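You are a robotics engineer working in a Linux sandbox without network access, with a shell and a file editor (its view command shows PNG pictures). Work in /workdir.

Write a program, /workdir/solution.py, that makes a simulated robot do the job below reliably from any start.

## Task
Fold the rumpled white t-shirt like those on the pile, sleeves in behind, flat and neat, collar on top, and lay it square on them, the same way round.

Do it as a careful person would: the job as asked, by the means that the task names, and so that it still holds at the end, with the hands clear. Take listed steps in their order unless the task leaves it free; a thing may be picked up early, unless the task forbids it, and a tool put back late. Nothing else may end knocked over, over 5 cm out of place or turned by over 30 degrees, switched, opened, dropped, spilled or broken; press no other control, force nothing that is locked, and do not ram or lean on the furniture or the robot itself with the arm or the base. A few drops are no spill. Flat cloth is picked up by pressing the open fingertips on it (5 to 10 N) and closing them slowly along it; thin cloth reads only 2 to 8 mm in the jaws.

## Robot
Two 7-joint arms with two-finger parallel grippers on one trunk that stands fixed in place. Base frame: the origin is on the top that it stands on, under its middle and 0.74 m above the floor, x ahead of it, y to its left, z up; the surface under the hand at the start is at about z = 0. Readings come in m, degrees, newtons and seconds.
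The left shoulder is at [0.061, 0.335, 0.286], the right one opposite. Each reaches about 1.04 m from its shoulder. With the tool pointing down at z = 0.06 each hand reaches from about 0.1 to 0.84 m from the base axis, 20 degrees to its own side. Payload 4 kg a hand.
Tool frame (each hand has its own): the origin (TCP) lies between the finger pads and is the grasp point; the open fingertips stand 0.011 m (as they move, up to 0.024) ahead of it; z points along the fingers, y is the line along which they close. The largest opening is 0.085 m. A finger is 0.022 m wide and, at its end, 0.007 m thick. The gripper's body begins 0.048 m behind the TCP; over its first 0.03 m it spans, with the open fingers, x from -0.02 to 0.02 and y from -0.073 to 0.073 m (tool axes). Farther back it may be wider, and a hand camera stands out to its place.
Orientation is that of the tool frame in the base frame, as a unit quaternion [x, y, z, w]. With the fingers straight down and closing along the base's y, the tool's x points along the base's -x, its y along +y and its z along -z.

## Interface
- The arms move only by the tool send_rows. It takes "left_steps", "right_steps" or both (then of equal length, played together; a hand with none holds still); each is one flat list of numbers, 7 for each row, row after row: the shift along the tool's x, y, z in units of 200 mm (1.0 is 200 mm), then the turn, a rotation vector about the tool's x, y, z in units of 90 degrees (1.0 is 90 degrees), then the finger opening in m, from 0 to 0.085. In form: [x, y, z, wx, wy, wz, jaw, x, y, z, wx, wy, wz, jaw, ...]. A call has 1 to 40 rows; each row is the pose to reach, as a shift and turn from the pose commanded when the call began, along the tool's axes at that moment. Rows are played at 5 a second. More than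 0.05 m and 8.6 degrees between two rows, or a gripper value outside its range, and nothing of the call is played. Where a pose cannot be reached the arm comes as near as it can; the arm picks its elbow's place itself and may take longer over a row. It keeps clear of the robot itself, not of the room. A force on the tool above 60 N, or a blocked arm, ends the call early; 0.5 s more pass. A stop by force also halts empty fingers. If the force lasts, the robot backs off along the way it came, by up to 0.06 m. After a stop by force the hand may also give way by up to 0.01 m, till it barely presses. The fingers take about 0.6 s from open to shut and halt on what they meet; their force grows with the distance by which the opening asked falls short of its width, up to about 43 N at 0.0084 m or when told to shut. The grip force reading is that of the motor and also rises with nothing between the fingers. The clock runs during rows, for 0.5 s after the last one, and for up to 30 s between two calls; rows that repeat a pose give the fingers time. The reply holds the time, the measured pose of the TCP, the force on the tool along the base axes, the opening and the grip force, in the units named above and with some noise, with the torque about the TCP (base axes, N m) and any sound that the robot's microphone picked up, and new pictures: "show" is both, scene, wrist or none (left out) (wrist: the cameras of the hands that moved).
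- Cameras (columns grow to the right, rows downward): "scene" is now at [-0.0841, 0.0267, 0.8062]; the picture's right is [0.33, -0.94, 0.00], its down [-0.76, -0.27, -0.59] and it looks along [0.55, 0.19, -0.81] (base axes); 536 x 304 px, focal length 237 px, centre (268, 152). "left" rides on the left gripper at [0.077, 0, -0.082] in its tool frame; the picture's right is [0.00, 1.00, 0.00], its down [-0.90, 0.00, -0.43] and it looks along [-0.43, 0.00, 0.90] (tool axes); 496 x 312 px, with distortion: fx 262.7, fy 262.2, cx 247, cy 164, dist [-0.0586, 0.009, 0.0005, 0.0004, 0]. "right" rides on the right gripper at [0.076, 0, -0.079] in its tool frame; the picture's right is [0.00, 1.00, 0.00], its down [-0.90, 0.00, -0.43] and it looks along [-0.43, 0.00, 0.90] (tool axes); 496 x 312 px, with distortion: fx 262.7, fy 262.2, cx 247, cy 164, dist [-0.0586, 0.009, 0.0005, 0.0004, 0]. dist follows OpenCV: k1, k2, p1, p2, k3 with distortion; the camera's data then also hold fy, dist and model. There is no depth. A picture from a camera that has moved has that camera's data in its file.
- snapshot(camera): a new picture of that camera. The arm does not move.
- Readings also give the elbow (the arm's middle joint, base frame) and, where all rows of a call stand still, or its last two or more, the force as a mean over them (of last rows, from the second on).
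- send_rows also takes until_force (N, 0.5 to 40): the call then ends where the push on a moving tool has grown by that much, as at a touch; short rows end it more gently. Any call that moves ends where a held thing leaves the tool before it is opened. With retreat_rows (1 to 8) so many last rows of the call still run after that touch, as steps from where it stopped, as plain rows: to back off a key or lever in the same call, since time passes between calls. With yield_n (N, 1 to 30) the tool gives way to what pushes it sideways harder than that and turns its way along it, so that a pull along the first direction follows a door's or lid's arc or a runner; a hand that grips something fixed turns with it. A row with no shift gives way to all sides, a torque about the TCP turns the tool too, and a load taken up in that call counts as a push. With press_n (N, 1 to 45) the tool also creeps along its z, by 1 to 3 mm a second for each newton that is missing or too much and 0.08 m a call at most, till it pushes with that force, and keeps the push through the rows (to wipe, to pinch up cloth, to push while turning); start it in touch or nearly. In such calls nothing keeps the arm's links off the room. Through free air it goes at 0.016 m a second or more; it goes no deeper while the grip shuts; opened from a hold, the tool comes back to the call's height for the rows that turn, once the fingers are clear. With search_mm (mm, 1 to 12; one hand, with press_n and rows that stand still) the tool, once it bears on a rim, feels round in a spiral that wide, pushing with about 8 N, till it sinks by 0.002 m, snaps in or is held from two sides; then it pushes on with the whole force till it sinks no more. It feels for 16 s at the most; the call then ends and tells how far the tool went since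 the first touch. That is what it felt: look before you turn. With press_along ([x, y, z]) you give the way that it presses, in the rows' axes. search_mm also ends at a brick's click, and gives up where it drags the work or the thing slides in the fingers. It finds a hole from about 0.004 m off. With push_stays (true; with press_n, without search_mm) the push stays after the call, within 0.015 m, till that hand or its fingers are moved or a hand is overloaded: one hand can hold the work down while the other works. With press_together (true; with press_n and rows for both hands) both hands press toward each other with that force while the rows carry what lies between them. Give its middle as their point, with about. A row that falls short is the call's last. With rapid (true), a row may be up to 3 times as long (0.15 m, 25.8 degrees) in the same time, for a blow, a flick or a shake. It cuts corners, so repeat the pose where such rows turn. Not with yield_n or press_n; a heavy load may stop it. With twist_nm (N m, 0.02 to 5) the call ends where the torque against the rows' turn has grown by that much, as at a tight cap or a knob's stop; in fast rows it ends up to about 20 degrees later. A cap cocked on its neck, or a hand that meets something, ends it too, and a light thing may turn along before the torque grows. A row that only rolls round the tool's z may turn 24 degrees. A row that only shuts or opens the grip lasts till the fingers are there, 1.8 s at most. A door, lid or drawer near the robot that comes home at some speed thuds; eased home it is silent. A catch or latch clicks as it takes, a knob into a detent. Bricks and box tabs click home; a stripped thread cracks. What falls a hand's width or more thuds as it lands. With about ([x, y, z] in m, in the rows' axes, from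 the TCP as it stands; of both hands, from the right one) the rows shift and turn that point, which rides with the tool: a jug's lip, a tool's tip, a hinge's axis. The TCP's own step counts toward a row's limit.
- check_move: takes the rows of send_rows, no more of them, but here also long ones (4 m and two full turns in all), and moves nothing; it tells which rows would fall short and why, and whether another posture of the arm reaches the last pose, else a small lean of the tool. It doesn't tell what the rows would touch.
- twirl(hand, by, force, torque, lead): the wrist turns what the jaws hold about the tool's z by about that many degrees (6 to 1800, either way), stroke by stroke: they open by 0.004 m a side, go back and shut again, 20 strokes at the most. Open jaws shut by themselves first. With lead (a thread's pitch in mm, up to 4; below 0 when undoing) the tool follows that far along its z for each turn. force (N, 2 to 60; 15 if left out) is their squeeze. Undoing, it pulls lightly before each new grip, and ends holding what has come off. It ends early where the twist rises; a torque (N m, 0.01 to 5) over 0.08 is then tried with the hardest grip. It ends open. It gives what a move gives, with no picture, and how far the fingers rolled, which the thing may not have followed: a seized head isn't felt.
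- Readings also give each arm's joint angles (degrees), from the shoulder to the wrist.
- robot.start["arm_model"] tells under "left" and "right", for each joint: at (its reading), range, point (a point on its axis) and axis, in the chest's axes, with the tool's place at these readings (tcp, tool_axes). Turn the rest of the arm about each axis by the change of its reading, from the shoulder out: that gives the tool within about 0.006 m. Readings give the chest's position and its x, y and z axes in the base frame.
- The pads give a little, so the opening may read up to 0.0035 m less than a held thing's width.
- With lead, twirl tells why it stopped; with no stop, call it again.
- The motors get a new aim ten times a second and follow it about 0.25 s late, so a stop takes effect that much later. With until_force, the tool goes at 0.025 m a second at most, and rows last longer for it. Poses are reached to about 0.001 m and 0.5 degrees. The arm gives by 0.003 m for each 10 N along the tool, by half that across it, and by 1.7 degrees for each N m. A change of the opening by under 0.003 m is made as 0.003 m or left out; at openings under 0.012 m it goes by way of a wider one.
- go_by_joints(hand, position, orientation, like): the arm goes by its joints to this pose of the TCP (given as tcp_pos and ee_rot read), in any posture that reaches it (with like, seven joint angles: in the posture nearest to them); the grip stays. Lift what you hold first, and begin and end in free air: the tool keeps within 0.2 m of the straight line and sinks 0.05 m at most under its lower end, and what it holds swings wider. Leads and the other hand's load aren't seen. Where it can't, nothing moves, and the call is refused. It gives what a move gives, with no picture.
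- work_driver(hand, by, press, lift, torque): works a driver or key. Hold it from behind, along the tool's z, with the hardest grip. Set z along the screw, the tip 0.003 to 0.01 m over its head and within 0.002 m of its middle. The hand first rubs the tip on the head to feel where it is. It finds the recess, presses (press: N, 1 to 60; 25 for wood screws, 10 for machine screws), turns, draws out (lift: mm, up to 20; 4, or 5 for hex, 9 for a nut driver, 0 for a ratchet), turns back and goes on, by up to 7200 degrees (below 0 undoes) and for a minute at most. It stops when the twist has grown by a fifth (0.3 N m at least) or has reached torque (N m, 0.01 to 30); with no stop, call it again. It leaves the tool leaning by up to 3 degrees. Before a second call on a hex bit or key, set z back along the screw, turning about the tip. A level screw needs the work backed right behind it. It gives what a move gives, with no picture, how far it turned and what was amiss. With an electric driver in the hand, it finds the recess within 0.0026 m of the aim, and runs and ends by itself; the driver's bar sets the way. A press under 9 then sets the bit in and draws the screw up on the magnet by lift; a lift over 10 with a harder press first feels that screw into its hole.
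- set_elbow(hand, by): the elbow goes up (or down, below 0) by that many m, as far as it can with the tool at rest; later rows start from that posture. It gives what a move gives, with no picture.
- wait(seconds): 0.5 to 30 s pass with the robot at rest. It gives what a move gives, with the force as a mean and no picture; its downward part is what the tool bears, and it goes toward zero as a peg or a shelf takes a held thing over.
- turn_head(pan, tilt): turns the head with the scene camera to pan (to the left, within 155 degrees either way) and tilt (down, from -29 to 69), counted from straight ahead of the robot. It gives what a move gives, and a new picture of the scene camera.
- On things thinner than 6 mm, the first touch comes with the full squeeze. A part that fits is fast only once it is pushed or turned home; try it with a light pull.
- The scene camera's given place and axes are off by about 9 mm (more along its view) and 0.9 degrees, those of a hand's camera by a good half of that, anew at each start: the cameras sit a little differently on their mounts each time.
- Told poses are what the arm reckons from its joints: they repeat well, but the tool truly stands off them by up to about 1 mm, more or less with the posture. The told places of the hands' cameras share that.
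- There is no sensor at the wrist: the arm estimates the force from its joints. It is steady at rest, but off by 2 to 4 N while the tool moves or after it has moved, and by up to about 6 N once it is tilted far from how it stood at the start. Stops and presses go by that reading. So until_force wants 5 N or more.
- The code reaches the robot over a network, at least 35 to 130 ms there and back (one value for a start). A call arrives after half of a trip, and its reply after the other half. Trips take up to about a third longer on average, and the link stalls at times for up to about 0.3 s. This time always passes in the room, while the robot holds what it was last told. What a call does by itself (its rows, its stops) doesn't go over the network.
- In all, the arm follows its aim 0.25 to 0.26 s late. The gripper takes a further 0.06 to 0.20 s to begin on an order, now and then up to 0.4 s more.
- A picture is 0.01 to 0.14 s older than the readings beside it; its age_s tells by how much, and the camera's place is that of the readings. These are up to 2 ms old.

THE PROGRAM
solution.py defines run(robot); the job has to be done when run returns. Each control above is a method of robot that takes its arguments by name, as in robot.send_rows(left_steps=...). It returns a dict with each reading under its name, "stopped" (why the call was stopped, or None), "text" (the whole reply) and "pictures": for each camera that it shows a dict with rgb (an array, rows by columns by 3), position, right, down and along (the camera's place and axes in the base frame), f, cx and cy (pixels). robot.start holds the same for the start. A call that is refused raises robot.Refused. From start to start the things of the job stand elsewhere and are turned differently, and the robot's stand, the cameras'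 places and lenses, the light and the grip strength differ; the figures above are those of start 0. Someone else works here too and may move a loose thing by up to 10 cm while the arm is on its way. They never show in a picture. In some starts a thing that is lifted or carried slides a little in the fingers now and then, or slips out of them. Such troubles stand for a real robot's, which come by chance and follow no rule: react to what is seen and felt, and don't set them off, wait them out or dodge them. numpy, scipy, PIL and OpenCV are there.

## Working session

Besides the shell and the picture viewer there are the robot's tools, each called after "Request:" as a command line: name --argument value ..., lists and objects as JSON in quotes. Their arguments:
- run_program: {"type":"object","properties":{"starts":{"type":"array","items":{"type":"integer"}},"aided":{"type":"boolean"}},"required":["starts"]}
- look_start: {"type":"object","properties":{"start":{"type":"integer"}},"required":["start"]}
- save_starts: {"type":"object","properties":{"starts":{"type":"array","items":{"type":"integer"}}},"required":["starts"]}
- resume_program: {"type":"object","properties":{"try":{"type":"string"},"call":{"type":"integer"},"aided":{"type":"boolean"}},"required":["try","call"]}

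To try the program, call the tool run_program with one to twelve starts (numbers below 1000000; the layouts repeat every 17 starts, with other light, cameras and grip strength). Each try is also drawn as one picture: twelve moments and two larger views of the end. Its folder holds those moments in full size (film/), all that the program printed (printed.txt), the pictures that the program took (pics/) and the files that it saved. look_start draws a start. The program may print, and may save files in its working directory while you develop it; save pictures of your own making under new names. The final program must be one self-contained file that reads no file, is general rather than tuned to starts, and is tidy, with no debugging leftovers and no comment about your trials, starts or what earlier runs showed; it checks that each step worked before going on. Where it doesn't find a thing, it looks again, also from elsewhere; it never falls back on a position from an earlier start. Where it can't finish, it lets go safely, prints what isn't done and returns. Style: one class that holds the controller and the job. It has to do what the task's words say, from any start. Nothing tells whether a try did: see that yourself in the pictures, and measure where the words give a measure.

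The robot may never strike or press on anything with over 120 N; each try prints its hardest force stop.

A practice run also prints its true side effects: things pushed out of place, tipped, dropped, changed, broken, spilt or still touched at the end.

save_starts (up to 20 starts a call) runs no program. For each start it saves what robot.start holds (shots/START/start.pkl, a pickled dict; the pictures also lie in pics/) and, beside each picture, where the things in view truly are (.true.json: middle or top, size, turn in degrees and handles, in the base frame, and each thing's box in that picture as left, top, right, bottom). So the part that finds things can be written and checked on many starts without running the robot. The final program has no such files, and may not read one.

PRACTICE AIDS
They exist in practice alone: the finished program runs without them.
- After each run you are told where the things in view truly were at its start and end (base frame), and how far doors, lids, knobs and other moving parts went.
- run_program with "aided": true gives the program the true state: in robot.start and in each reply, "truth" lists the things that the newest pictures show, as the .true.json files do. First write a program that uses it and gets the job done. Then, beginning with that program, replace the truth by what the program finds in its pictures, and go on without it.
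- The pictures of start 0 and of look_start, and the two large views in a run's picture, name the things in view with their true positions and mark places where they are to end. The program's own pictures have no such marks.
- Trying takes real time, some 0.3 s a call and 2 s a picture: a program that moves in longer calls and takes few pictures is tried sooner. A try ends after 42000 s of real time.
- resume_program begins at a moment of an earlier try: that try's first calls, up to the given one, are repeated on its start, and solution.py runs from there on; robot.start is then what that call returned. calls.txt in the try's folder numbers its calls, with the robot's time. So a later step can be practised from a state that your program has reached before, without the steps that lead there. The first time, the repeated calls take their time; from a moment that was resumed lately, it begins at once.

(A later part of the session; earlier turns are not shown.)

```bash
cd /workdir && sed -n 520,880p job.py
```

```text
        seen &= (logs.max(-1) > np.median(logs.max(-1)[table]) - 1.3) | ~free
        off_line = np.abs(tint - np.clip(tint.real / -0.42, -0.2, 1.25) * (-0.42 - 0.07j))
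        return SimpleNamespace(cells=cells, rgb=rgb, tint=tint, free=free, visible=seen, seen=seen & free,
                               cloth=np.abs(tint) > 0.21, ink=off_line > 0.17,
                               slant=np.where(seen, np.abs(cells - place(eye)) / eye[2], 9))

    @staticmethod
    def merged(views):
        """One top view that has each cell from the picture that sees it best."""
        best = np.argmin([view.slant for view in views], axis=0)
        rows, columns = np.indices(best.shape)
        return SimpleNamespace(**{name: np.array([vars(view)[name] for view in views])[best, rows, columns]
                                  for name in vars(views[0])})

    @staticmethod
    def blobs(view, least=0.004):
        """The masks of the pieces of cloth in a top view, largest first."""
        cell = abs(view.cells[1, 0] - view.cells[0, 0])
        mask = grown(grown(grown(view.cloth & view.seen, -1), 3), -2)
        labels, count = ndimage.label(ndimage.binary_fill_holes(mask))
        masks = [labels == i + 1 for i in range(count)]
        masks = [m for m in masks if m.sum() * cell ** 2 > least and grown(m, -round(0.022 / cell)).any()]
        return sorted(masks, key=lambda m: -m.sum())

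    def pan_round(self, pans):
        views = []
        for pan in pans:
            self.now = self.robot.turn_head(pan=pan, tilt=58)
            views.append(self.top_view("scene", grid(0.2, 1.15, 0.005), 0.0))
        return views

    def find_table(self):
        """Finds the four edges of the table, and which of them run along a wall."""
        views = self.pan_round((-120, -60, 120, 60, 0))
        cells, points, normals = views[0].cells, [], []
        best = np.argmax([grown(v.visible, -4) * (2 - np.abs(np.angle(cells * np.exp(-1j * np.radians(pan)))) / 2)
                          for v, pan in zip(views, (-120, -60, 120, 60, 0))], axis=0)
        whole = self.merged(views)
        typical = np.median((whole.rgb[..., 0] - whole.rgb[..., 2])[whole.seen & ~whole.cloth])
        for i, view in enumerate(views):
            warmth = cv2.GaussianBlur(np.maximum(view.rgb[..., 0] - view.rgb[..., 2], 0) / typical, (0, 0), 1.5)
            slope = -(np.gradient(warmth, axis=0) + 1j * np.gradient(warmth, axis=1))
            steep = (np.abs(slope) > 0.015) & grown(view.visible, -4) & (best == i)
            at, normal = cells[steep], unit(slope[steep])
            inner, outer = (sample(warmth, cells, at + side * 0.02 * normal) for side in (-1, 1))
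            crest = np.all([np.abs(slope[steep]) >= sample(np.abs(slope), cells, at + side * 0.005 * normal)
                            for side in (-1, 1)], axis=0)
            keep = crest & (inner > 0.62) & (outer < 0.8 * inner)
            points.append(at[keep])
            normals.append(normal[keep])
        points, normals = np.concatenate(points), np.concatenate(normals)
        ways = np.exp(1j * np.radians(np.arange(0, 360, 0.5)))
        votes = np.array([np.histogram(dot(points, way)[dot(normals, way) > 0.94], 300, (0, 1.5))[0] for way in ways])
        votes = ndimage.gaussian_filter1d(votes.astype(float), 1.5, axis=1)
        votes[:, :10] = 0
        for i in votes.max(1).reshape(4, -1).sum(0).argmax() + np.arange(4) * len(ways) // 4:
            distance = 0.005 * votes[i].argmax() + 0.0025 if votes[i].max() > 8 else 1.0
            self.edges.append((ways[i], distance, False))
        gaps = np.array([distance - dot(cells, normal) for normal, distance, _ in self.edges])
        for i, (normal, distance, _) in enumerate(self.edges):
            beyond = whole.visible & (gaps[i] < -0.02) & (gaps[i] > -0.15) & (np.delete(gaps, i, 0).min(0) > 0)
            self.edges[i] = normal, distance, not beyond.any() or (whole.tint.real[beyond] < -0.15).mean() > 0.45

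    def refine_edges(self, picture, cells, seen):
        """Moves the table's edges to where a hand camera, which is the more exact, shows them."""
        rgb = self.flattened(picture, cells, 0.0)[0]
        warmth = cv2.GaussianBlur(rgb[..., 0] - rgb[..., 2], (0, 0), 1)
        seen = np.pad(seen[1:-1, 1:-1], 1)
        offsets, below = np.arange(-0.05, 0.05, 0.002), place(np.asarray(picture["position"]))
        for i, (normal, distance, is_wall) in enumerate(self.edges):
            lines = normal * (distance + offsets + 1j * (dot(below, 1j * normal) + np.arange(-0.4, 0.4, 0.01))[:, None])
            usable = ((sample(seen, cells, lines, 0) > 0).all(1) & (self.room(lines[:, 0]) > 0.03)
                      & (np.abs(lines[:, 0] - below) < 0.4))
            profile = sample(warmth, cells, lines[usable])
            drop = profile[:, :-6] - profile[:, 6:]
            found = offsets[3 + drop.argmax(1)][drop.max(1) > 0.25 * np.abs(profile).max(1)]
            if len(found) >= 20 and np.ptp(np.percentile(found, [25, 75])) < 0.01:
                self.edges[i] = normal, distance + np.median(found), is_wall

    def likely_places(self):
        """Where cloth may lie: what the head camera shows, then all over the table."""
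        view = self.merged(self.pan_round((-45, 45, 0)))
        yield from (view.cells[mask].mean() for mask in self.blobs(view, 0.006))
        spots = grid(0.25, 0.9, 0.3).ravel()
        yield from (spot for spot in sorted(spots, key=lambda s: abs(s - 0.35))
                    if self.room(spot, False) > 0 and min(abs(spot - base) for base in BASE.values()) < 0.8)

    @staticmethod
    def eye_pose(hand, target, height, aside=0.0):
        """The pose from which a hand's camera looks down at a place."""
        camera = BASE[hand] + unit(target - BASE[hand]) * (np.clip(np.abs(target - BASE[hand]), 0.39, 0.66) + aside)
        out = unit(camera - BASE[hand])
        lean = np.arctan2(dot(target - camera, out), height) + np.radians(19)
        return pose(camera + out * (0.082 * np.sin(lean) - 0.077 * np.cos(lean)),
                    height - 0.082 * np.cos(lean) - 0.077 * np.sin(lean), np.angle(out), out * lean, 0.085)

    def watch(self, target, height, aside=0.0, hands=HANDS):
        """Brings a hand's camera over a place and takes a picture; returns that hand."""
        options = []
        for hand in hands:
            for farther in (0, 0.06, 0.12):
                eye = self.eye_pose(hand, target, height, aside + farther)
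                q = self.follow(hand, self.posture(hand, eye), np.array([eye, eye]))[-1]
                park, cost = self.parking(OTHER[hand], q[None], target)
                cost += self.strain(hand, q, eye)[0] + 8 * farther + abs(place(eye) - place(self.pose_of(hand)))
                cost += over(0.3, abs(target - BASE[hand]), 0.1) + over(abs(target - BASE[hand]), 0.66, 0.1)
                options.append((cost, hand, eye, {hand: q, OTHER[hand]: park}))
        _, hand, eye, goals = min(options, key=lambda option: option[0])
        self.travel(goals)
        self.move({hand: [changed(self.pose_of(hand), jaw=0.085)]}, "wrist")
        return hand

    @staticmethod
    def box_round(view, mask):
        points = view.cells[border(mask)]
        centre, size, angle = cv2.minAreaRect(np.c_[points.real, points.imag].astype("f4"))
        way = np.exp(1j * np.radians(angle + (90 if size[1] > size[0] else 0)))
        local = (view.cells[mask] - complex(*centre)) / way
        ends = [np.percentile(part, [2, 98]) for part in (local.real, local.imag)]
        length, width = (np.ptp(end) / 0.96 for end in ends)
        return SimpleNamespace(centre=complex(*centre) + way * complex(ends[0].mean(), ends[1].mean()), way=way,
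                               length=length, width=width, fill=mask.sum() * CELL ** 2 / (size[0] * size[1]))

    def find_pile(self):
        """Finds the pile's outline, height and collar side; way points to the collar."""
        known, self.pile = self.pile, None
        for spots in ([known.centre] if known else [], self.likely_places()):
            for spot in spots:
                view = self.top_view(self.watch(spot, 0.5), grid(spot, 0.5), 0.03)
                boxes = [self.box_round(view, mask) for mask in self.blobs(view, 0.012)]
                for box in sorted(boxes, key=lambda b: abs(b.centre - known.centre) if known else -b.fill):
                    if box.fill > 0.75 and (not known or abs(box.centre - known.centre) < 0.18):
                        self.pile = self.measure_pile(box.centre, known)
                        if self.pile:
                            return
        self.pile = known
        if not known:
            raise Stuck("the pile of folded shirts was not found")

    def measure_pile(self, centre, known):
        hand = self.watch(centre, 0.42)
        cells = grid(centre, 0.3)
        top = known.top if known else 0.04
        for _ in range(1 if known else 2):
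            view = self.top_view(hand, cells, top - 0.005)
            mask = min(self.blobs(view, 0.012), key=lambda m: abs(cells[m].mean() - centre), default=None)
            if mask is None:
                return None
            box = self.box_round(view, mask)
            if box.fill < 0.88 or not 0.14 < box.width < box.length < 0.35:
                return None
            if not known:
                known, first = box, self.now["pictures"][hand]
                self.watch(centre, 0.42, -0.12 if abs(centre - BASE[hand]) > 0.45 else 0.12, [hand])
                top = self.height_from(first, self.now["pictures"][hand], cells, grown(mask, -8))
                self.watch(centre, 0.42, hands=[hand])
        ink = view.ink & grown(mask, -4)
        if ink.any() and dot(cells[ink].mean() - box.centre, box.way) > 0:
            box.way = -box.way
        box.top = top
        return box

    def height_from(self, one, other, cells, mask):
        """The height at which two pictures of a level surface agree best."""
        heights, scores = np.arange(0.005, 0.15, 0.002), []
        for z in heights:
            a, b = (self.flattened(picture, cells, z)[0] for picture in (one, other))
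            a, b = ((cv2.GaussianBlur(im, (0, 0), 1) / (cv2.GaussianBlur(im, (0, 0), 6) + 1))[mask] for im in (a, b))
            scores.append(np.corrcoef(a.ravel(), b.ravel())[0, 1])
        return heights[np.argmax(scores)]

    def outlined(self, view, mask):
        """Adds one blob to a view, with the points of its outline that are plainly seen."""
        ring = border(mask)
        view.mask, view.ring, view.plain = mask, view.cells[ring], grown(view.seen, -3)[ring]
        view.outline, view.centre = view.ring[view.plain], view.cells[mask].mean()
        view.cut = view.ring[grown(view.free & ~view.seen, 3)[ring] & grown(view.free, -8)[ring]]
        return view

    def look(self, height=0.56):
        """A top view of the whole shirt."""
        for spots in ([] if self.last_seen is None else [self.last_seen], self.likely_places()):
            for spot in spots:
                views, cells, target, view = [], grid(spot, 0.55), spot, None
                while len(views) < 3:
                    views.append(self.top_view(self.watch(target, height), cells))
                    whole = self.merged(views)
                    masks = self.blobs(whole, 0.008)
                    if not masks:
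                        break
                    view = self.outlined(whole, masks[0])
                    if len(view.cut) < 8 and abs(view.centre - spot) < 0.12 + len(views) - 1:
                        break
                    target = view.centre
                    if len(view.cut) >= 8:
                        target = (view.cut[len(view.cut) // 4] + view.cut.mean()) / 2
                if view and len(view.outline) > 40:
                    self.last_seen = view.centre
                    return view
        raise Stuck("the shirt was not found")

    # ------------------------------------------------------- reading the shirt

    def pattern_distance(self, at):
        return sample(self.pattern_field, self.pattern_cells, at)

    @staticmethod
    def mirrored(at, normal, offset):
        return at - 2 * normal * (dot(at - MIDDLE, normal) - offset)

    def creased_distance(self, at, normal, offset):
        """Signed distance to the outline of a shirt that is folded over along one line."""
        both = np.minimum(self.pattern_distance(at), self.pattern_distance(self.mirrored(at, normal, offset)))
        return np.maximum(both, dot(at - MIDDLE, normal) - offset)

    def list_creases(self):
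        """Lines along which the shirt may lie folded over, with its middle and area then."""
        cells, creases = grid(MIDDLE, 0.36, 0.01).ravel(), []
        lines = [(angle, offset) for angle in np.radians(np.arange(0, 360, 10)) for offset in np.arange(0, 0.22, 0.02)]
        for angle, offset in lines + [(0, 0.5)]:
            inside = self.creased_distance(cells, np.exp(1j * angle), offset) < 0
            creases.append((angle, offset, cells[inside].mean(), inside.sum() * 1e-4))
        return [np.array(column) for column in zip(*creases)]

    @staticmethod
    def fitted(view, distance, guess):
        """Fits origin, turn and further numbers of a shape to the outline in a view."""
        def misses(p, at):
            return distance((at - complex(p[0], p[1])) * np.exp(-1j * p[2]), *p[3:])
        p = optimize.least_squares(misses, guess, args=(view.outline[::3],), loss="cauchy", f_scale=0.005,
                                   diff_step=None, x_scale=0.05, max_nfev=40).x
        near = view.seen[::2, ::2] & (np.abs(view.cells[::2, ::2] - view.centre) < 0.45)
        model, real = misses(p, view.cells[::2, ::2][near]) < 0, view.mask[::2, ::2][near]
        return SimpleNamespace(origin=complex(p[0], p[1]), way=np.exp(1j * p[2]), rest=p[3:],
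                               match=(model & real).sum() / max(1, (model | real).sum()),
                               miss=np.minimum(np.abs(misses(p, view.outline)), 0.02).mean())

    def recognise(self, view):
        """The shirt that explains a view best, flat or folded over along one line."""
        area = view.mask.sum() * CELL ** 2
        angle, offset, middle, size = self.creases
        near = np.argsort(np.abs(np.log(size / area / 1.05)))[:220]
        angle, offset, middle = angle[near], offset[near], middle[near]
        points = view.outline[np.linspace(0, len(view.outline) - 1, 50).astype(int)] - view.centre
        turns = np.radians(np.arange(0, 360, 7.5))
        local = points * np.exp(-1j * turns)[:, None, None] + middle[:, None]
        misses = np.abs(self.creased_distance(local, np.exp(1j * angle)[:, None], offset[:, None])).mean(-1)
        fits = []
        for _ in range(14):
            turn, i = np.unravel_index(misses.argmin(), misses.shape)
            origin = view.centre - middle[i] * np.exp(1j * turns[turn])
            fits.append(self.fitted(view, lambda at, a, d: self.creased_distance(at, np.exp(1j * a), d),
                                    [origin.real, origin.imag, turns[turn], angle[i], offset[i]]))
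            misses[np.ix_(np.cos(turns - turns[turn]) > 0.95,
                          (np.cos(angle - angle[i]) > 0.9) & (np.abs(offset - offset[i]) < 0.05))] = 9
        return min(fits, key=lambda fit: fit.miss - 0.03 * fit.match)

    def flat_fit(self, view):
        """The flat shirt that comes nearest to a view."""
        turns = np.radians(np.arange(0, 360, 7.5))
        local = (view.outline[::6] - view.centre) * np.exp(-1j * turns)[:, None] + MIDDLE
        misses = np.abs(self.pattern_distance(local)).mean(1)
        dips = np.flatnonzero((misses <= np.roll(misses, 1)) & (misses <= np.roll(misses, -1)))
        origins = view.centre - MIDDLE * np.exp(1j * turns)
        return min((self.fitted(view, self.pattern_distance, [origins[i].real, origins[i].imag, turns[i]])
                    for i in dips), key=lambda fit: fit.miss - 0.03 * fit.match)

    @staticmethod
    def edge_near(view, at, inward, limit=0.05):
        """Where a line toward the cloth meets its edge near a place; None if it does not."""
        line = at + inward * np.arange(-limit, limit + 0.02, 0.001)
        covered = sample(view.mask, view.cells, line[:, None] + inward * 1j * np.array([-0.006, 0, 0.006])).mean(1) > 0.5
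        starts = np.flatnonzero(~covered[:-21] & covered[1:-20] & covered[20:-1])
        return line[min(starts, key=lambda i: abs(line[i] - at))] if len(starts) else None

    def pairs_to_hold(self, view, fit):
        """Shoulders or hem corners that lie free, and which way their front will face when lifted."""
        normal, offset = np.exp(1j * fit.rest[0]), fit.rest[1]
        pairs = []
        for name, (spot, sense) in HOLDS.items():
            spots = np.array([spot, np.conj(spot)])
            bites = spots + sense * BITE
            beyond, opposite = dot(bites - MIDDLE, normal) - offset, self.mirrored(bites, normal, offset)
            covered = (self.pattern_distance(opposite) < 0) & (np.abs(opposite.imag) < HALF_WIDTH) & (np.abs(beyond) > 0.04)
            if covered.any() or (beyond.min() < -0.015 and beyond.max() > 0.015):
                continue
            lies = (lambda at: self.mirrored(at, normal, offset)) if beyond.sum() > 0 else (lambda at: at)
            inward = fit.way * unit(lies(bites[0]) - lies(spots[0]))
            edges = [self.edge_near(view, fit.origin + fit.way * lies(s), inward) for s in spots]
            if None in edges:
                continue
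            local = lies((view.cells[view.ink & grown(view.mask, -2)] - fit.origin) / fit.way)
            chest = (local.real > 0.17) & (local.real < (0.36 if name == "shoulders" else 0.25))
            face_up = chest.sum() * CELL ** 2 > 1.2e-4
            pairs.append(SimpleNamespace(name=name, held=np.array(edges) + BITE * inward, inward=inward,
                                         front=inward if face_up else -inward))
        return pairs

    def grips_on_outline(self, view):
        """Places on the outline to pinch, their inward directions, and how much each looks like a cuff or hem."""
        ring = ndimage.gaussian_filter1d(view.ring.real, 2, mode="wrap") + 1j * ndimage.gaussian_filter1d(
            view.ring.imag, 2, mode="wrap")
        inward = 1j * unit(np.roll(ring, -6) - np.roll(ring, 6))
        if sample(view.mask, view.cells, ring + 0.008 * inward).mean() < 0.5:
            inward = -inward
        patch = ring[:, None, None] + inward[:, None, None] * (
            np.arange(0.002, 0.026, 0.001)[:, None] + 1j * np.linspace(-0.016, 0.016, 9))
        shade = sample(np.log(view.rgb.max(-1) + 4), view.cells, patch)
        line = np.minimum(shade[:, :-8], shade[:, 8:]) - shade[:, 4:-4]
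        stitched = np.clip(np.percentile(line, 30, axis=2).max(1) / 0.08, 0, 1)
        disc = grid(0, 0.045, 0.006).ravel()
        bulk = sample(view.mask, view.cells, ring[:, None] + disc[np.abs(disc) < 0.045]).mean(1)
        firm = sample(view.mask, view.cells, patch[:, -8:]).mean((1, 2)) > 0.9
        merit = np.where(view.plain & firm, stitched + 2 * (0.5 - bulk), -9)
        peaks = np.flatnonzero(merit == ndimage.maximum_filter1d(merit, 15, mode="wrap"))
        best = peaks[np.argsort(-merit[peaks])[:8]]
        return ring[best], inward[best], merit[best]

    # ---------------------------------------------------------------- handling

    def holds(self, hand):
        return self.jaw[hand] == 0 and self.now[hand + "_grip_width"] > 0.0008

    def still_there(self, hand, edge, inward):
        """Whether the newest picture of a hand shows cloth where it is about to pinch, and none just outside."""
        cells = grid(edge, 0.15)
        view = self.top_view(hand, cells)
        probes = edge + inward * (np.array([[0.012], [0.022], [-0.03]]) + 1j * np.array([-0.005, 0, 0.005]))
        cloth, seen = (sample(mask, cells, probes) > 0.5 for mask in (view.cloth, view.seen))
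        return not (seen & ~cloth)[:2].mean() > 0.6 and not (seen & cloth)[2].all()

    @staticmethod
    def pinching(p, inward, width, gap):
        """The pose at which the fingertips, that far apart, stand gap over the table with the inner one at p."""
        lean = abs(place(p[4:]))
        ahead = np.interp(width, [0, 0.03, 0.05], [FINGER, 0.0232, 0.0205])
        return changed(p, -inward * width / 2, ahead * np.cos(lean) + 0.009 * np.sin(lean) + gap, width)

    def approach(self, choice, bite, opening):
        """Brings the open fingers over their places, parks an idle arm and makes sure that the cloth is still there."""
        if choice.cost > FEASIBLE:
            raise Mishap("the arms cannot do that where the shirt lies")
        goals, hovers = {}, {}
        for hand, poses, q, inward in zip(choice.hands, choice.poses, choice.postures, choice.inward):
            hovers[hand] = [self.pinching(poses[0], inward, opening, HOVER - FINGER)]
            goals[hand] = self.follow(hand, q, between(np.array([poses[0], *hovers[hand] * 2]), 3))[-1]
            if len(choice.hands) == 1:
                passed = np.array([goals[hand], *self.follow(hand, q, between(poses, 6))])
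                goals[OTHER[hand]] = self.parking(OTHER[hand], passed, place(poses[0]))[0]
        self.travel(goals)
        self.move(hovers, "wrist")
        for hand, poses, inward in zip(choice.hands, choice.poses, choice.inward):
            if not self.still_there(hand, place(poses[0]) - bite * inward, inward):
                raise Mishap("the shirt has moved")

    def pinch(self, choice, gap, opening):
        """Presses the open fingertips on the cloth and closes the outer finger toward the inner one."""
        empty = {hand: (poses[0], inward) for hand, poses, inward in zip(choice.hands, choice.poses, choice.inward)}

        def go(hands, *stages):
            self.move({hand: [self.pinching(*empty[hand], share * opening, gap + above) for share, above in stages]
```

```bash
cd /workdir && sed -n 880,1214p job.py
```

```text
            self.move({hand: [self.pinching(*empty[hand], share * opening, gap + above) for share, above in stages]
                       for hand in hands})

        for _ in range(3):
            go(empty, (1, 0.02), (1, 0.005), (1, 0), (1, 0), (0.75, 0), (0.5, 0), (0.25, 0), (0, 0), (0, 0), (0, 0))
            weak = [hand for hand in empty if self.holds(hand) and self.now[hand + "_grip_force"] < 14]
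            if weak:
                go(weak, *[(0, 0.002)] * 3)
            empty = {hand: (changed(p, 0.005 * inward), inward) for hand, (p, inward) in empty.items()
                     if not self.holds(hand)}
            if not empty:
                return
            go(empty, (0, 0.02), (1, 0.02))
            gap -= 0.001
        raise Mishap("the cloth was not caught")

    def handle(self, choice, bite=BITE, gap=0.0005, opening=0.03, sweep=0.0):
        """Pinches the cloth, takes it along the chosen ways and lets it go; sweep smooths the pinched edge down."""
        self.approach(choice, bite, opening)
        self.pinch(choice, gap, opening)
        self.trail, ways = dict(zip(choice.hands, choice.poses)), {}
        for hand, poses, inward in zip(choice.hands, choice.poses, choice.inward):
            end = poses[-1]
            shift = sweep * inward * np.exp(1j * (end[3] - poses[0, 3]))
            ways[hand] = [*poses[1:], end, changed(end, jaw=0.03), changed(end, shift / 2, end[2] + 0.002, 0.03),
                          changed(end, shift, end[2] + 0.008, 0.03),
                          changed(end, shift, max(end[2] + 0.085, HOVER - 0.015), 0.03)]
        self.move(ways)
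        self.trail = {}

    def let_go(self):
        """Takes held cloth back the way it came, opens the hands and raises them."""
        trail, self.trail = self.trail, {}
        self.doubt += 0.7
        try:
            if any(self.holds(hand) for hand in trail):
                fine = {hand: between(poses, 8) for hand, poses in trail.items()}
                reached = sum(np.linalg.norm(poses[:, :3] - self.pose_of(hand)[:3], axis=1)
                              for hand, poses in fine.items()).argmin()
                self.move({hand: [changed(p, z=max(p[2], 0.05)) for p in poses[[reached, *range(reached // 8 * 8, -1, -8)]]]
                           for hand, poses in fine.items()})
        except Mishap as mishap:
            print("letting go here:", mishap)
        for hand in HANDS:
            p = changed(self.pose_of(hand), jaw=max(self.jaw[hand], 0.05))
            try:
                self.move({hand: [p, changed(p, z=max(p[2], HOVER))]})
            except Mishap as mishap:
                print(f"the {hand} hand stays low:", mishap)

    @staticmethod
    def laying(held, inward, middle, end, way, turn, drop):
        """Ways on which two hands lift cloth that then hangs by drop, turn it and draw it down flat along way."""
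        centre, high = held.mean(), FINGER + drop + 0.025
        lifted, start = np.full(len(end), (centre + 2 * middle) / 3), end - way * (drop + 0.06)
        centres = np.stack([np.full(len(end), centre), lifted, (lifted + start) / 2, start, end - 0.05 * way, end], 1)
        turns = np.exp(1j * np.angle(turn)[:, None] * np.array([0, 0.3, 0.65, 1, 1, 1]))[:, None]
        return (centres[:, None] + (held - centre)[:, None] * turns,
                np.array([FINGER, high, high, high, 0.06, FINGER + 0.008]), inward[:, None] * turns)

    # ------------------------------------------------------------ spreading out

    def draw_out(self, view, grips):
        """Hangs the shirt up by one of the grips on its edge and draws it down in a line; returns that end's place."""
        edge, inward, merit = grips
        strip = (np.linspace(-0.05, 0.48, 12)[:, None] + 1j * np.array([-0.08, 0, 0.08])).ravel()
        tip, way, cost = self.placements(strip, np.array([0, 0.46]), 4)
        cost += self.plan(tip[:, None, None] + way[:, None, None] * np.array([[0.03], [0.44]]), FINGER,
                          way[:, None, None] * np.array([[1], [-1]])).cost
        lines = tip[:, None] + way[:, None] * np.array([-0.06, 0.2, 0.42, 0.46])
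        heights = np.array([FINGER, 0.3, 0.56, 0.33, 0.08, FINGER + 0.008])
        dragging = self.plan(lines[:, None], heights[2:], way[:, None, None]).cost + np.abs(tip - view.centre)
        line, grip = (i.ravel() for i in np.meshgrid(np.argsort(cost + dragging)[:30], np.arange(len(edge))))
        held = edge[grip] + BITE * inward[grip]
        at = np.c_[held, (view.centre + 0.6 * held + 0.4 * lines[line, 0]) / 2, lines[line]]
        across = inward[grip, None] * np.exp(1j * np.angle(-way[line] / inward[grip])[:, None] * [0, 0.25, 0.55, 0.85, 1, 1])
        choice = self.choose(self.plan(at[:, None], heights, across[:, None]),
                             cost[line] - 6 * merit[grip] + over(0.03, self.room(edge[grip]), 0.01))
        best = line[choice.index]
        self.handle(choice)
        self.last_seen = tip[best] + 0.23 * way[best]
        return lines[best, -1] + 0.04 * way[best]

    @staticmethod
    def far_ends(view, near):
        """The two ends of a drawn-out shirt, the one near a place first, and the ways into the cloth there."""
        far = view.ring[np.abs(view.ring - near).argmax()]
        tips = np.array([view.ring[np.argmax(np.abs(view.ring - far) - 0.3 * np.abs(view.ring - near))], far])
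        inward = np.array([unit(view.cells[view.mask & (np.abs(view.cells - tip) < 0.05)].mean() - tip) for tip in tips])
        return tips + 0.004 * inward, inward

    def spreading_places(self):
        """Places where a shirt held by two far ends can be laid so that its other corners come within reach."""
        points = (np.linspace(-0.32, 0.02, 7)[:, None] + 1j * np.linspace(-0.2, 0.2, 9)).ravel()
        origin, way, cost = self.placements(points, np.array([0.21j, -0.21j, -0.28 + 0.14j, -0.28 - 0.14j]), 3, 0.02)
        for pair, inward in (([-0.27 + 0.135j, -0.27 - 0.135j], 1), ([-0.11 + 0.17j, -0.26 - 0.03j], 0.8 - 0.6j),
                             ([-0.11 - 0.17j, -0.26 + 0.03j], 0.8 + 0.6j)):
            at = origin[:, None, None] + way[:, None, None] * np.array(pair)[:, None]
            cost = cost + 0.5 * np.minimum(self.plan(at, FINGER, inward * way[:, None, None]).cost, 3 * FEASIBLE)
        best = np.argsort(cost)[:70]
        return origin[best], way[best], cost[best]

    def open_up(self, view, ends, inward):
        """Lifts the shirt by its two far ends and lays it out between the hands."""
        origin, way, cost = self.spreading_places()
        held = ends + BITE * inward
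        line = unit(held[0] - held[1])
        turn = 1j * way / line * np.sign(dot(1j * way, line) + 1e-6)
        choice = self.choose(self.plan(*self.laying(held, inward, held.mean(), origin, way, turn, 0.3)),
                             cost + np.abs(origin - 0.3 * way - held.mean()))
        self.handle(choice)
        self.last_seen = origin[choice.index] - 0.14 * way[choice.index]

    def folding_cost(self, origin, way):
        """How hard it is to fold a shirt that lies face down at each of the given places."""
        origin, way, line = origin[:, None, None], way[:, None, None], self.pile.width / 2
        steps = [self.side_fold(np.array([0.035 + HALF_WIDTH * 1j * side, 0.305 + 0.24j * side]), side, line)
                 for side in (1, -1)] + [self.half_fold(np.array([1j, -1j]) * (line - 0.022), LENGTH)]
        costs = [self.plan(origin + way * at[:, [0, 2, -1]], z[..., [0, 2, -1]], way * across).cost for at, z, across in steps]
        sense = 1 if self.CARRY_HEM else -1
        stacking = self.plan_stacking((origin + way * (0.21 + 0.108 * sense)).ravel(), sense * way.ravel(), 0.22)
        return np.array(costs + [stacking.cost.reshape(2, -1).min(0)])

    def shirt_points(self):
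        points = grid(MIDDLE, 0.3, 0.05).ravel()
        return np.concatenate([points[self.pattern_distance(points) < 0], PATTERN, np.linspace(-0.14j, 0.14j, 6) - 0.015])

    def lay_face_down(self, view, pairs):
        """Lifts the shirt by a pair of corners and lays it face down where it can be folded."""
        if self.folding_places is None:
            handled = np.array([0.03 + 0.12j, 0.03 - 0.12j, 0.3 + 0.2j, 0.3 - 0.2j, 0.38])
            origin, way, cost = self.placements(self.shirt_points(), handled, 8, 0.025)
            cost += self.folding_cost(origin, way).sum(0)
            best = np.argsort(cost)[:90]
            self.folding_places = origin[best], way[best], cost[best]
        origin, way, place_cost = self.folding_places
        options = []
        for pair in pairs:
            spot, sense = HOLDS[pair.name]
            grip = spot.real + sense * BITE
            line = unit(pair.held[0] - pair.held[1])
            front = 1j * line * np.sign(dot(pair.front, 1j * line))
            plan = self.plan(*self.laying(pair.held, np.full(2, pair.inward), view.centre, origin + way * grip, -sense * way,
                                          -sense * way / front, grip if sense < 0 else LENGTH - grip))
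            options.append(self.choose(plan, place_cost + 2 * (pair.name == "hem") + np.abs(origin + MIDDLE * way - view.centre)))
        choice = min(options, key=lambda option: option.total)
        self.handle(choice)
        self.last_seen = origin[choice.index] + MIDDLE * way[choice.index]

    def faults_of_flat(self, view, shirt):
        """What keeps a shirt from being folded as it lies: grave faults and slight ones."""
        local = (view.cells - shirt.origin) / shirt.way
        inside = (view.seen | (self.room(view.cells) < -0.005)) & (np.abs(local - MIDDLE) < 0.3)
        inside[inside] = self.pattern_distance(local[inside]) < -0.006

        def covered(part):
            return view.mask[inside & part].mean() if (inside & part).any() else 1.0

        body = np.abs(local.imag) < HALF_WIDTH
        grave = (covered(body) < 0.94 or shirt.match < 0.8 or covered(body & (local.real > 0.36)) < 0.7
                 or (view.ink & grown(view.mask, -4)).sum() * CELL ** 2 > 1.2e-4)
        slight = (min(covered(side * local.imag > 0.175) for side in (1, -1)) < 0.3
                  or min(covered((side * local.imag > 0.11) & (local.real < 0.06)) for side in (1, -1)) < 0.6)
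        if not grave:
            slight = slight or self.folding_cost(np.array([shirt.origin]), np.array([shirt.way])).max() > 0.8 * FEASIBLE
        return grave, slight

    def spread_out(self):
        """Works on the shirt till it lies flat on its face; returns the view and the shirt's place."""
        slight_faults, drawn_end, draws = 0, None, 0
        for _ in range(16):
            near, drawn_end = drawn_end, None
            try:
                view = self.look()
                if near is not None:
                    ends, inward = self.far_ends(view, near)
                    if abs(ends[0] - ends[1]) > 0.42 - 0.03 * draws:
                        self.open_up(view, ends, inward)
                    else:
                        drawn_end, draws = self.draw_out(view, (ends[1:], inward[1:], np.zeros(1))), draws + 1
                    continue
                shirt = self.flat_fit(view)
                grave, slight = self.faults_of_flat(view, shirt)
                slight_faults += slight and not grave
                if not grave and (not slight or slight_faults > 2):
                    return view, shirt
                fit = self.recognise(view)
                pairs = self.pairs_to_hold(view, fit) if fit.match > 0.8 and view.mask.sum() * CELL ** 2 > 0.06 else []
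                if pairs:
                    self.lay_face_down(view, pairs)
                else:
                    drawn_end, draws = self.draw_out(view, self.grips_on_outline(view)), 0
                    self.doubt += 0.3
            except Mishap as mishap:
                print("trying again:", mishap)
                self.let_go()
        raise Stuck("the shirt could not be spread out flat")

    # ----------------------------------------------------------------- folding

    SIDE_BITE, SWEEP, CARRY_HEM, PACKET_BITE = 0.028, 0.03, True, 0.028

    def side_fold(self, edges, side, line):
        """Ways on the shirt that turn points of one side over the line at that distance from its middle."""
        radius = np.maximum(side * edges.imag - self.SIDE_BITE - line, 0.01)[:, None]
        angles = np.radians([0, 45, 90, 135, 180])
        across = line + radius * np.cos(angles) + 0.006 * angles / np.pi
        z = FINGER + (0.75 * radius + 0.008) * np.sin(angles) + 0.012 * angles / np.pi
        return edges.real[:, None] + 1j * side * across, z, -1j * side

    def half_fold(self, edges, other_end):
        """Ways on the shirt that take one end over to the other."""
        sense = 1 if self.CARRY_HEM else -1
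        held = edges + sense * BITE
        goal = other_end - (0.015 if self.CARRY_HEM else 0.025) - sense * BITE
        angles = np.radians([0, 45, 90, 135, 180])
        radius = (goal - held.real)[:, None] / 2
        z = FINGER + 0.75 * np.abs(radius) * np.sin(angles) + 0.018 * angles / np.pi
        return held[:, None] + radius * (1 - np.cos(angles)), z, sense

    def fold(self, shirt, at, z, inward, bite, gap=0.0005):
        """Pinches the shirt at the ways' beginnings, with as many hands, and follows them."""
        choice = self.choose(self.plan((shirt.origin + shirt.way * at)[None], z, shirt.way * inward))
        self.handle(choice, bite, gap, sweep=self.SWEEP)

    def sticking_out(self, view, shirt, side, line):
        """The points of the hem and of the sleeve that lie well beyond a fold line."""
        local = (view.cells[view.mask] - shirt.origin) / shirt.way
        edges = []
        for part in (local[np.abs(local.real - local.real[np.abs(local.imag) < line].min() - 0.035) < 0.012],
                     local[local.real > 0.2]):
            outmost = np.percentile(side * part.imag, 99.8 if len(part) > 3000 else 99) if len(part) else 0
            if outmost > line + 0.016:
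                edges.append(part.real[side * part.imag > outmost - 0.02].mean() + 1j * side * outmost)
        return np.array(edges)

    def refit(self, view, shirt, sides, line):
        """The shirt's place and its fold line, once the given sides are folded in."""
        def distance(at, half):
            return np.max([self.pattern_distance(at)] + [side * at.imag - half for side in sides], axis=0)
        return self.fitted(view, distance, [shirt.origin.real, shirt.origin.imag, np.angle(shirt.way), line])

    def fold_sides(self, view, shirt):
        half = self.pile.width / 2
        line, done = half, []
        for side in (1, -1):
            done.append(side)
            for attempt in range(3):
                edges = self.sticking_out(view, shirt, side, line)
                if not len(edges):
                    break
                if attempt == 2:
                    raise Mishap("a side does not stay folded")
                self.fold(shirt, *self.side_fold(edges, side, line - 0.005 * attempt), self.SIDE_BITE)
                view = self.look()
                shirt = self.refit(view, shirt, done, line)
            line = np.clip(2 * half - shirt.rest[0], half - 0.008, half + 0.008)
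        if shirt.match < 0.85:
            raise Mishap("the shirt lost its shape")
        return view, shirt

    def fold_in_half(self, view, shirt):
        """Folds the strip in half; returns the view and the packet, whose way points to its open end."""
        sense = 1 if self.CARRY_HEM else -1
        spots = (0 if self.CARRY_HEM else LENGTH - 0.01) + np.array([1j, -1j]) * (shirt.rest[0] - 0.022)
        edges = [self.edge_near(view, shirt.origin + shirt.way * spot, sense * shirt.way) for spot in spots]
        if None in edges:
            raise Mishap("the end of the shirt is not where it should be")
        ends = np.percentile(((view.cells[view.mask] - shirt.origin) / shirt.way).real, [0.5, 99.8])
        self.fold(shirt, *self.half_fold((np.array(edges) - shirt.origin) / shirt.way, ends[int(self.CARRY_HEM)]), BITE, 0.0015)
        self.last_seen = shirt.origin + shirt.way * (MIDDLE + sense * 0.1)
        return sense * shirt.way

    def packet(self, way):
        """Looks at the folded shirt; the way of its box points to its open end."""
        view = self.look(0.42)
        box = self.box_round(view, view.mask)
        quarter = np.round(np.angle(way / box.way) / (np.pi / 2))
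        if quarter % 2:
            box.length, box.width = box.width, box.length
        box.way *= 1j ** quarter
        if box.fill < 0.8 or abs(box.length - self.pile.length) > 0.05 or abs(box.width - self.pile.width) > 0.04:
            raise Mishap("the folded shirt is out of shape")
        return box

    def plan_stacking(self, centre, way, length):
        """Plans to lift packets by the middle of their fold, turn them either way and draw them down onto the pile."""
        pile, bite = self.pile, self.PACKET_BITE
        held, end = centre - way * (length / 2 - bite), pile.centre - pile.way * (length / 2 - bite / 2)
        drop = length - bite / 2
        high = pile.top + FINGER + drop + 0.025
        lifted, start = held + way * drop * 0.6, end + pile.way * (drop + 0.05)
        at = np.stack(np.broadcast_arrays(held, lifted, (lifted + start) / 2, start, end + 0.04 * pile.way, end), 1)
        z = np.array([FINGER, high, high, high, pile.top + 0.065, pile.top + FINGER + 0.008])
        short = np.angle(pile.way / way * (-1 if self.CARRY_HEM else 1))
        turn = np.concatenate([short, short - 2 * np.pi * np.sign(short)])
        across = np.tile(way, 2)[:, None] * np.exp(1j * turn[:, None] * np.array([0, 0.25, 0.62, 1, 1, 1]))
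        plan = self.plan(np.tile(at, (2, 1))[:, None], z, across[:, None])
        plan.cost += 0.2 * np.abs(turn)
        return plan

    def stack(self, box):
        choice = self.choose(self.plan_stacking(np.array([box.centre]), np.array([box.way]), box.length))
        self.handle(choice, self.PACKET_BITE, 0.004, self.PACKET_BITE + 0.008)

    def inspect(self):
        hand = self.watch(self.pile.centre, 0.42)
        view = self.top_view(hand, grid(self.pile.centre, 0.3), self.pile.top + 0.008, with_pile=False)
        mask = self.blobs(view)[0]
        local = (view.cells[mask] - self.pile.centre) / self.pile.way
        return [np.percentile(part, [0.3, 99.7]) for part in (local.real, local.imag)]

    def run(self):
        try:
            self.find_table()
            self.find_pile()
            for _ in range(3):
                try:
                    way = self.fold_in_half(*self.fold_sides(*self.spread_out()))
                    self.packet(way)
                    self.find_pile()
                    self.stack(self.packet(way))
                    self.inspect()
                    return
                except Mishap as mishap:
                    print("starting over:", mishap)
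                    self.let_go()
            raise Stuck("the shirt could not be folded neatly")
        except (Stuck, Mishap) as problem:
            self.let_go()
            print("not done:", problem)


def run(robot):
    ShirtFolder(robot).run()
```

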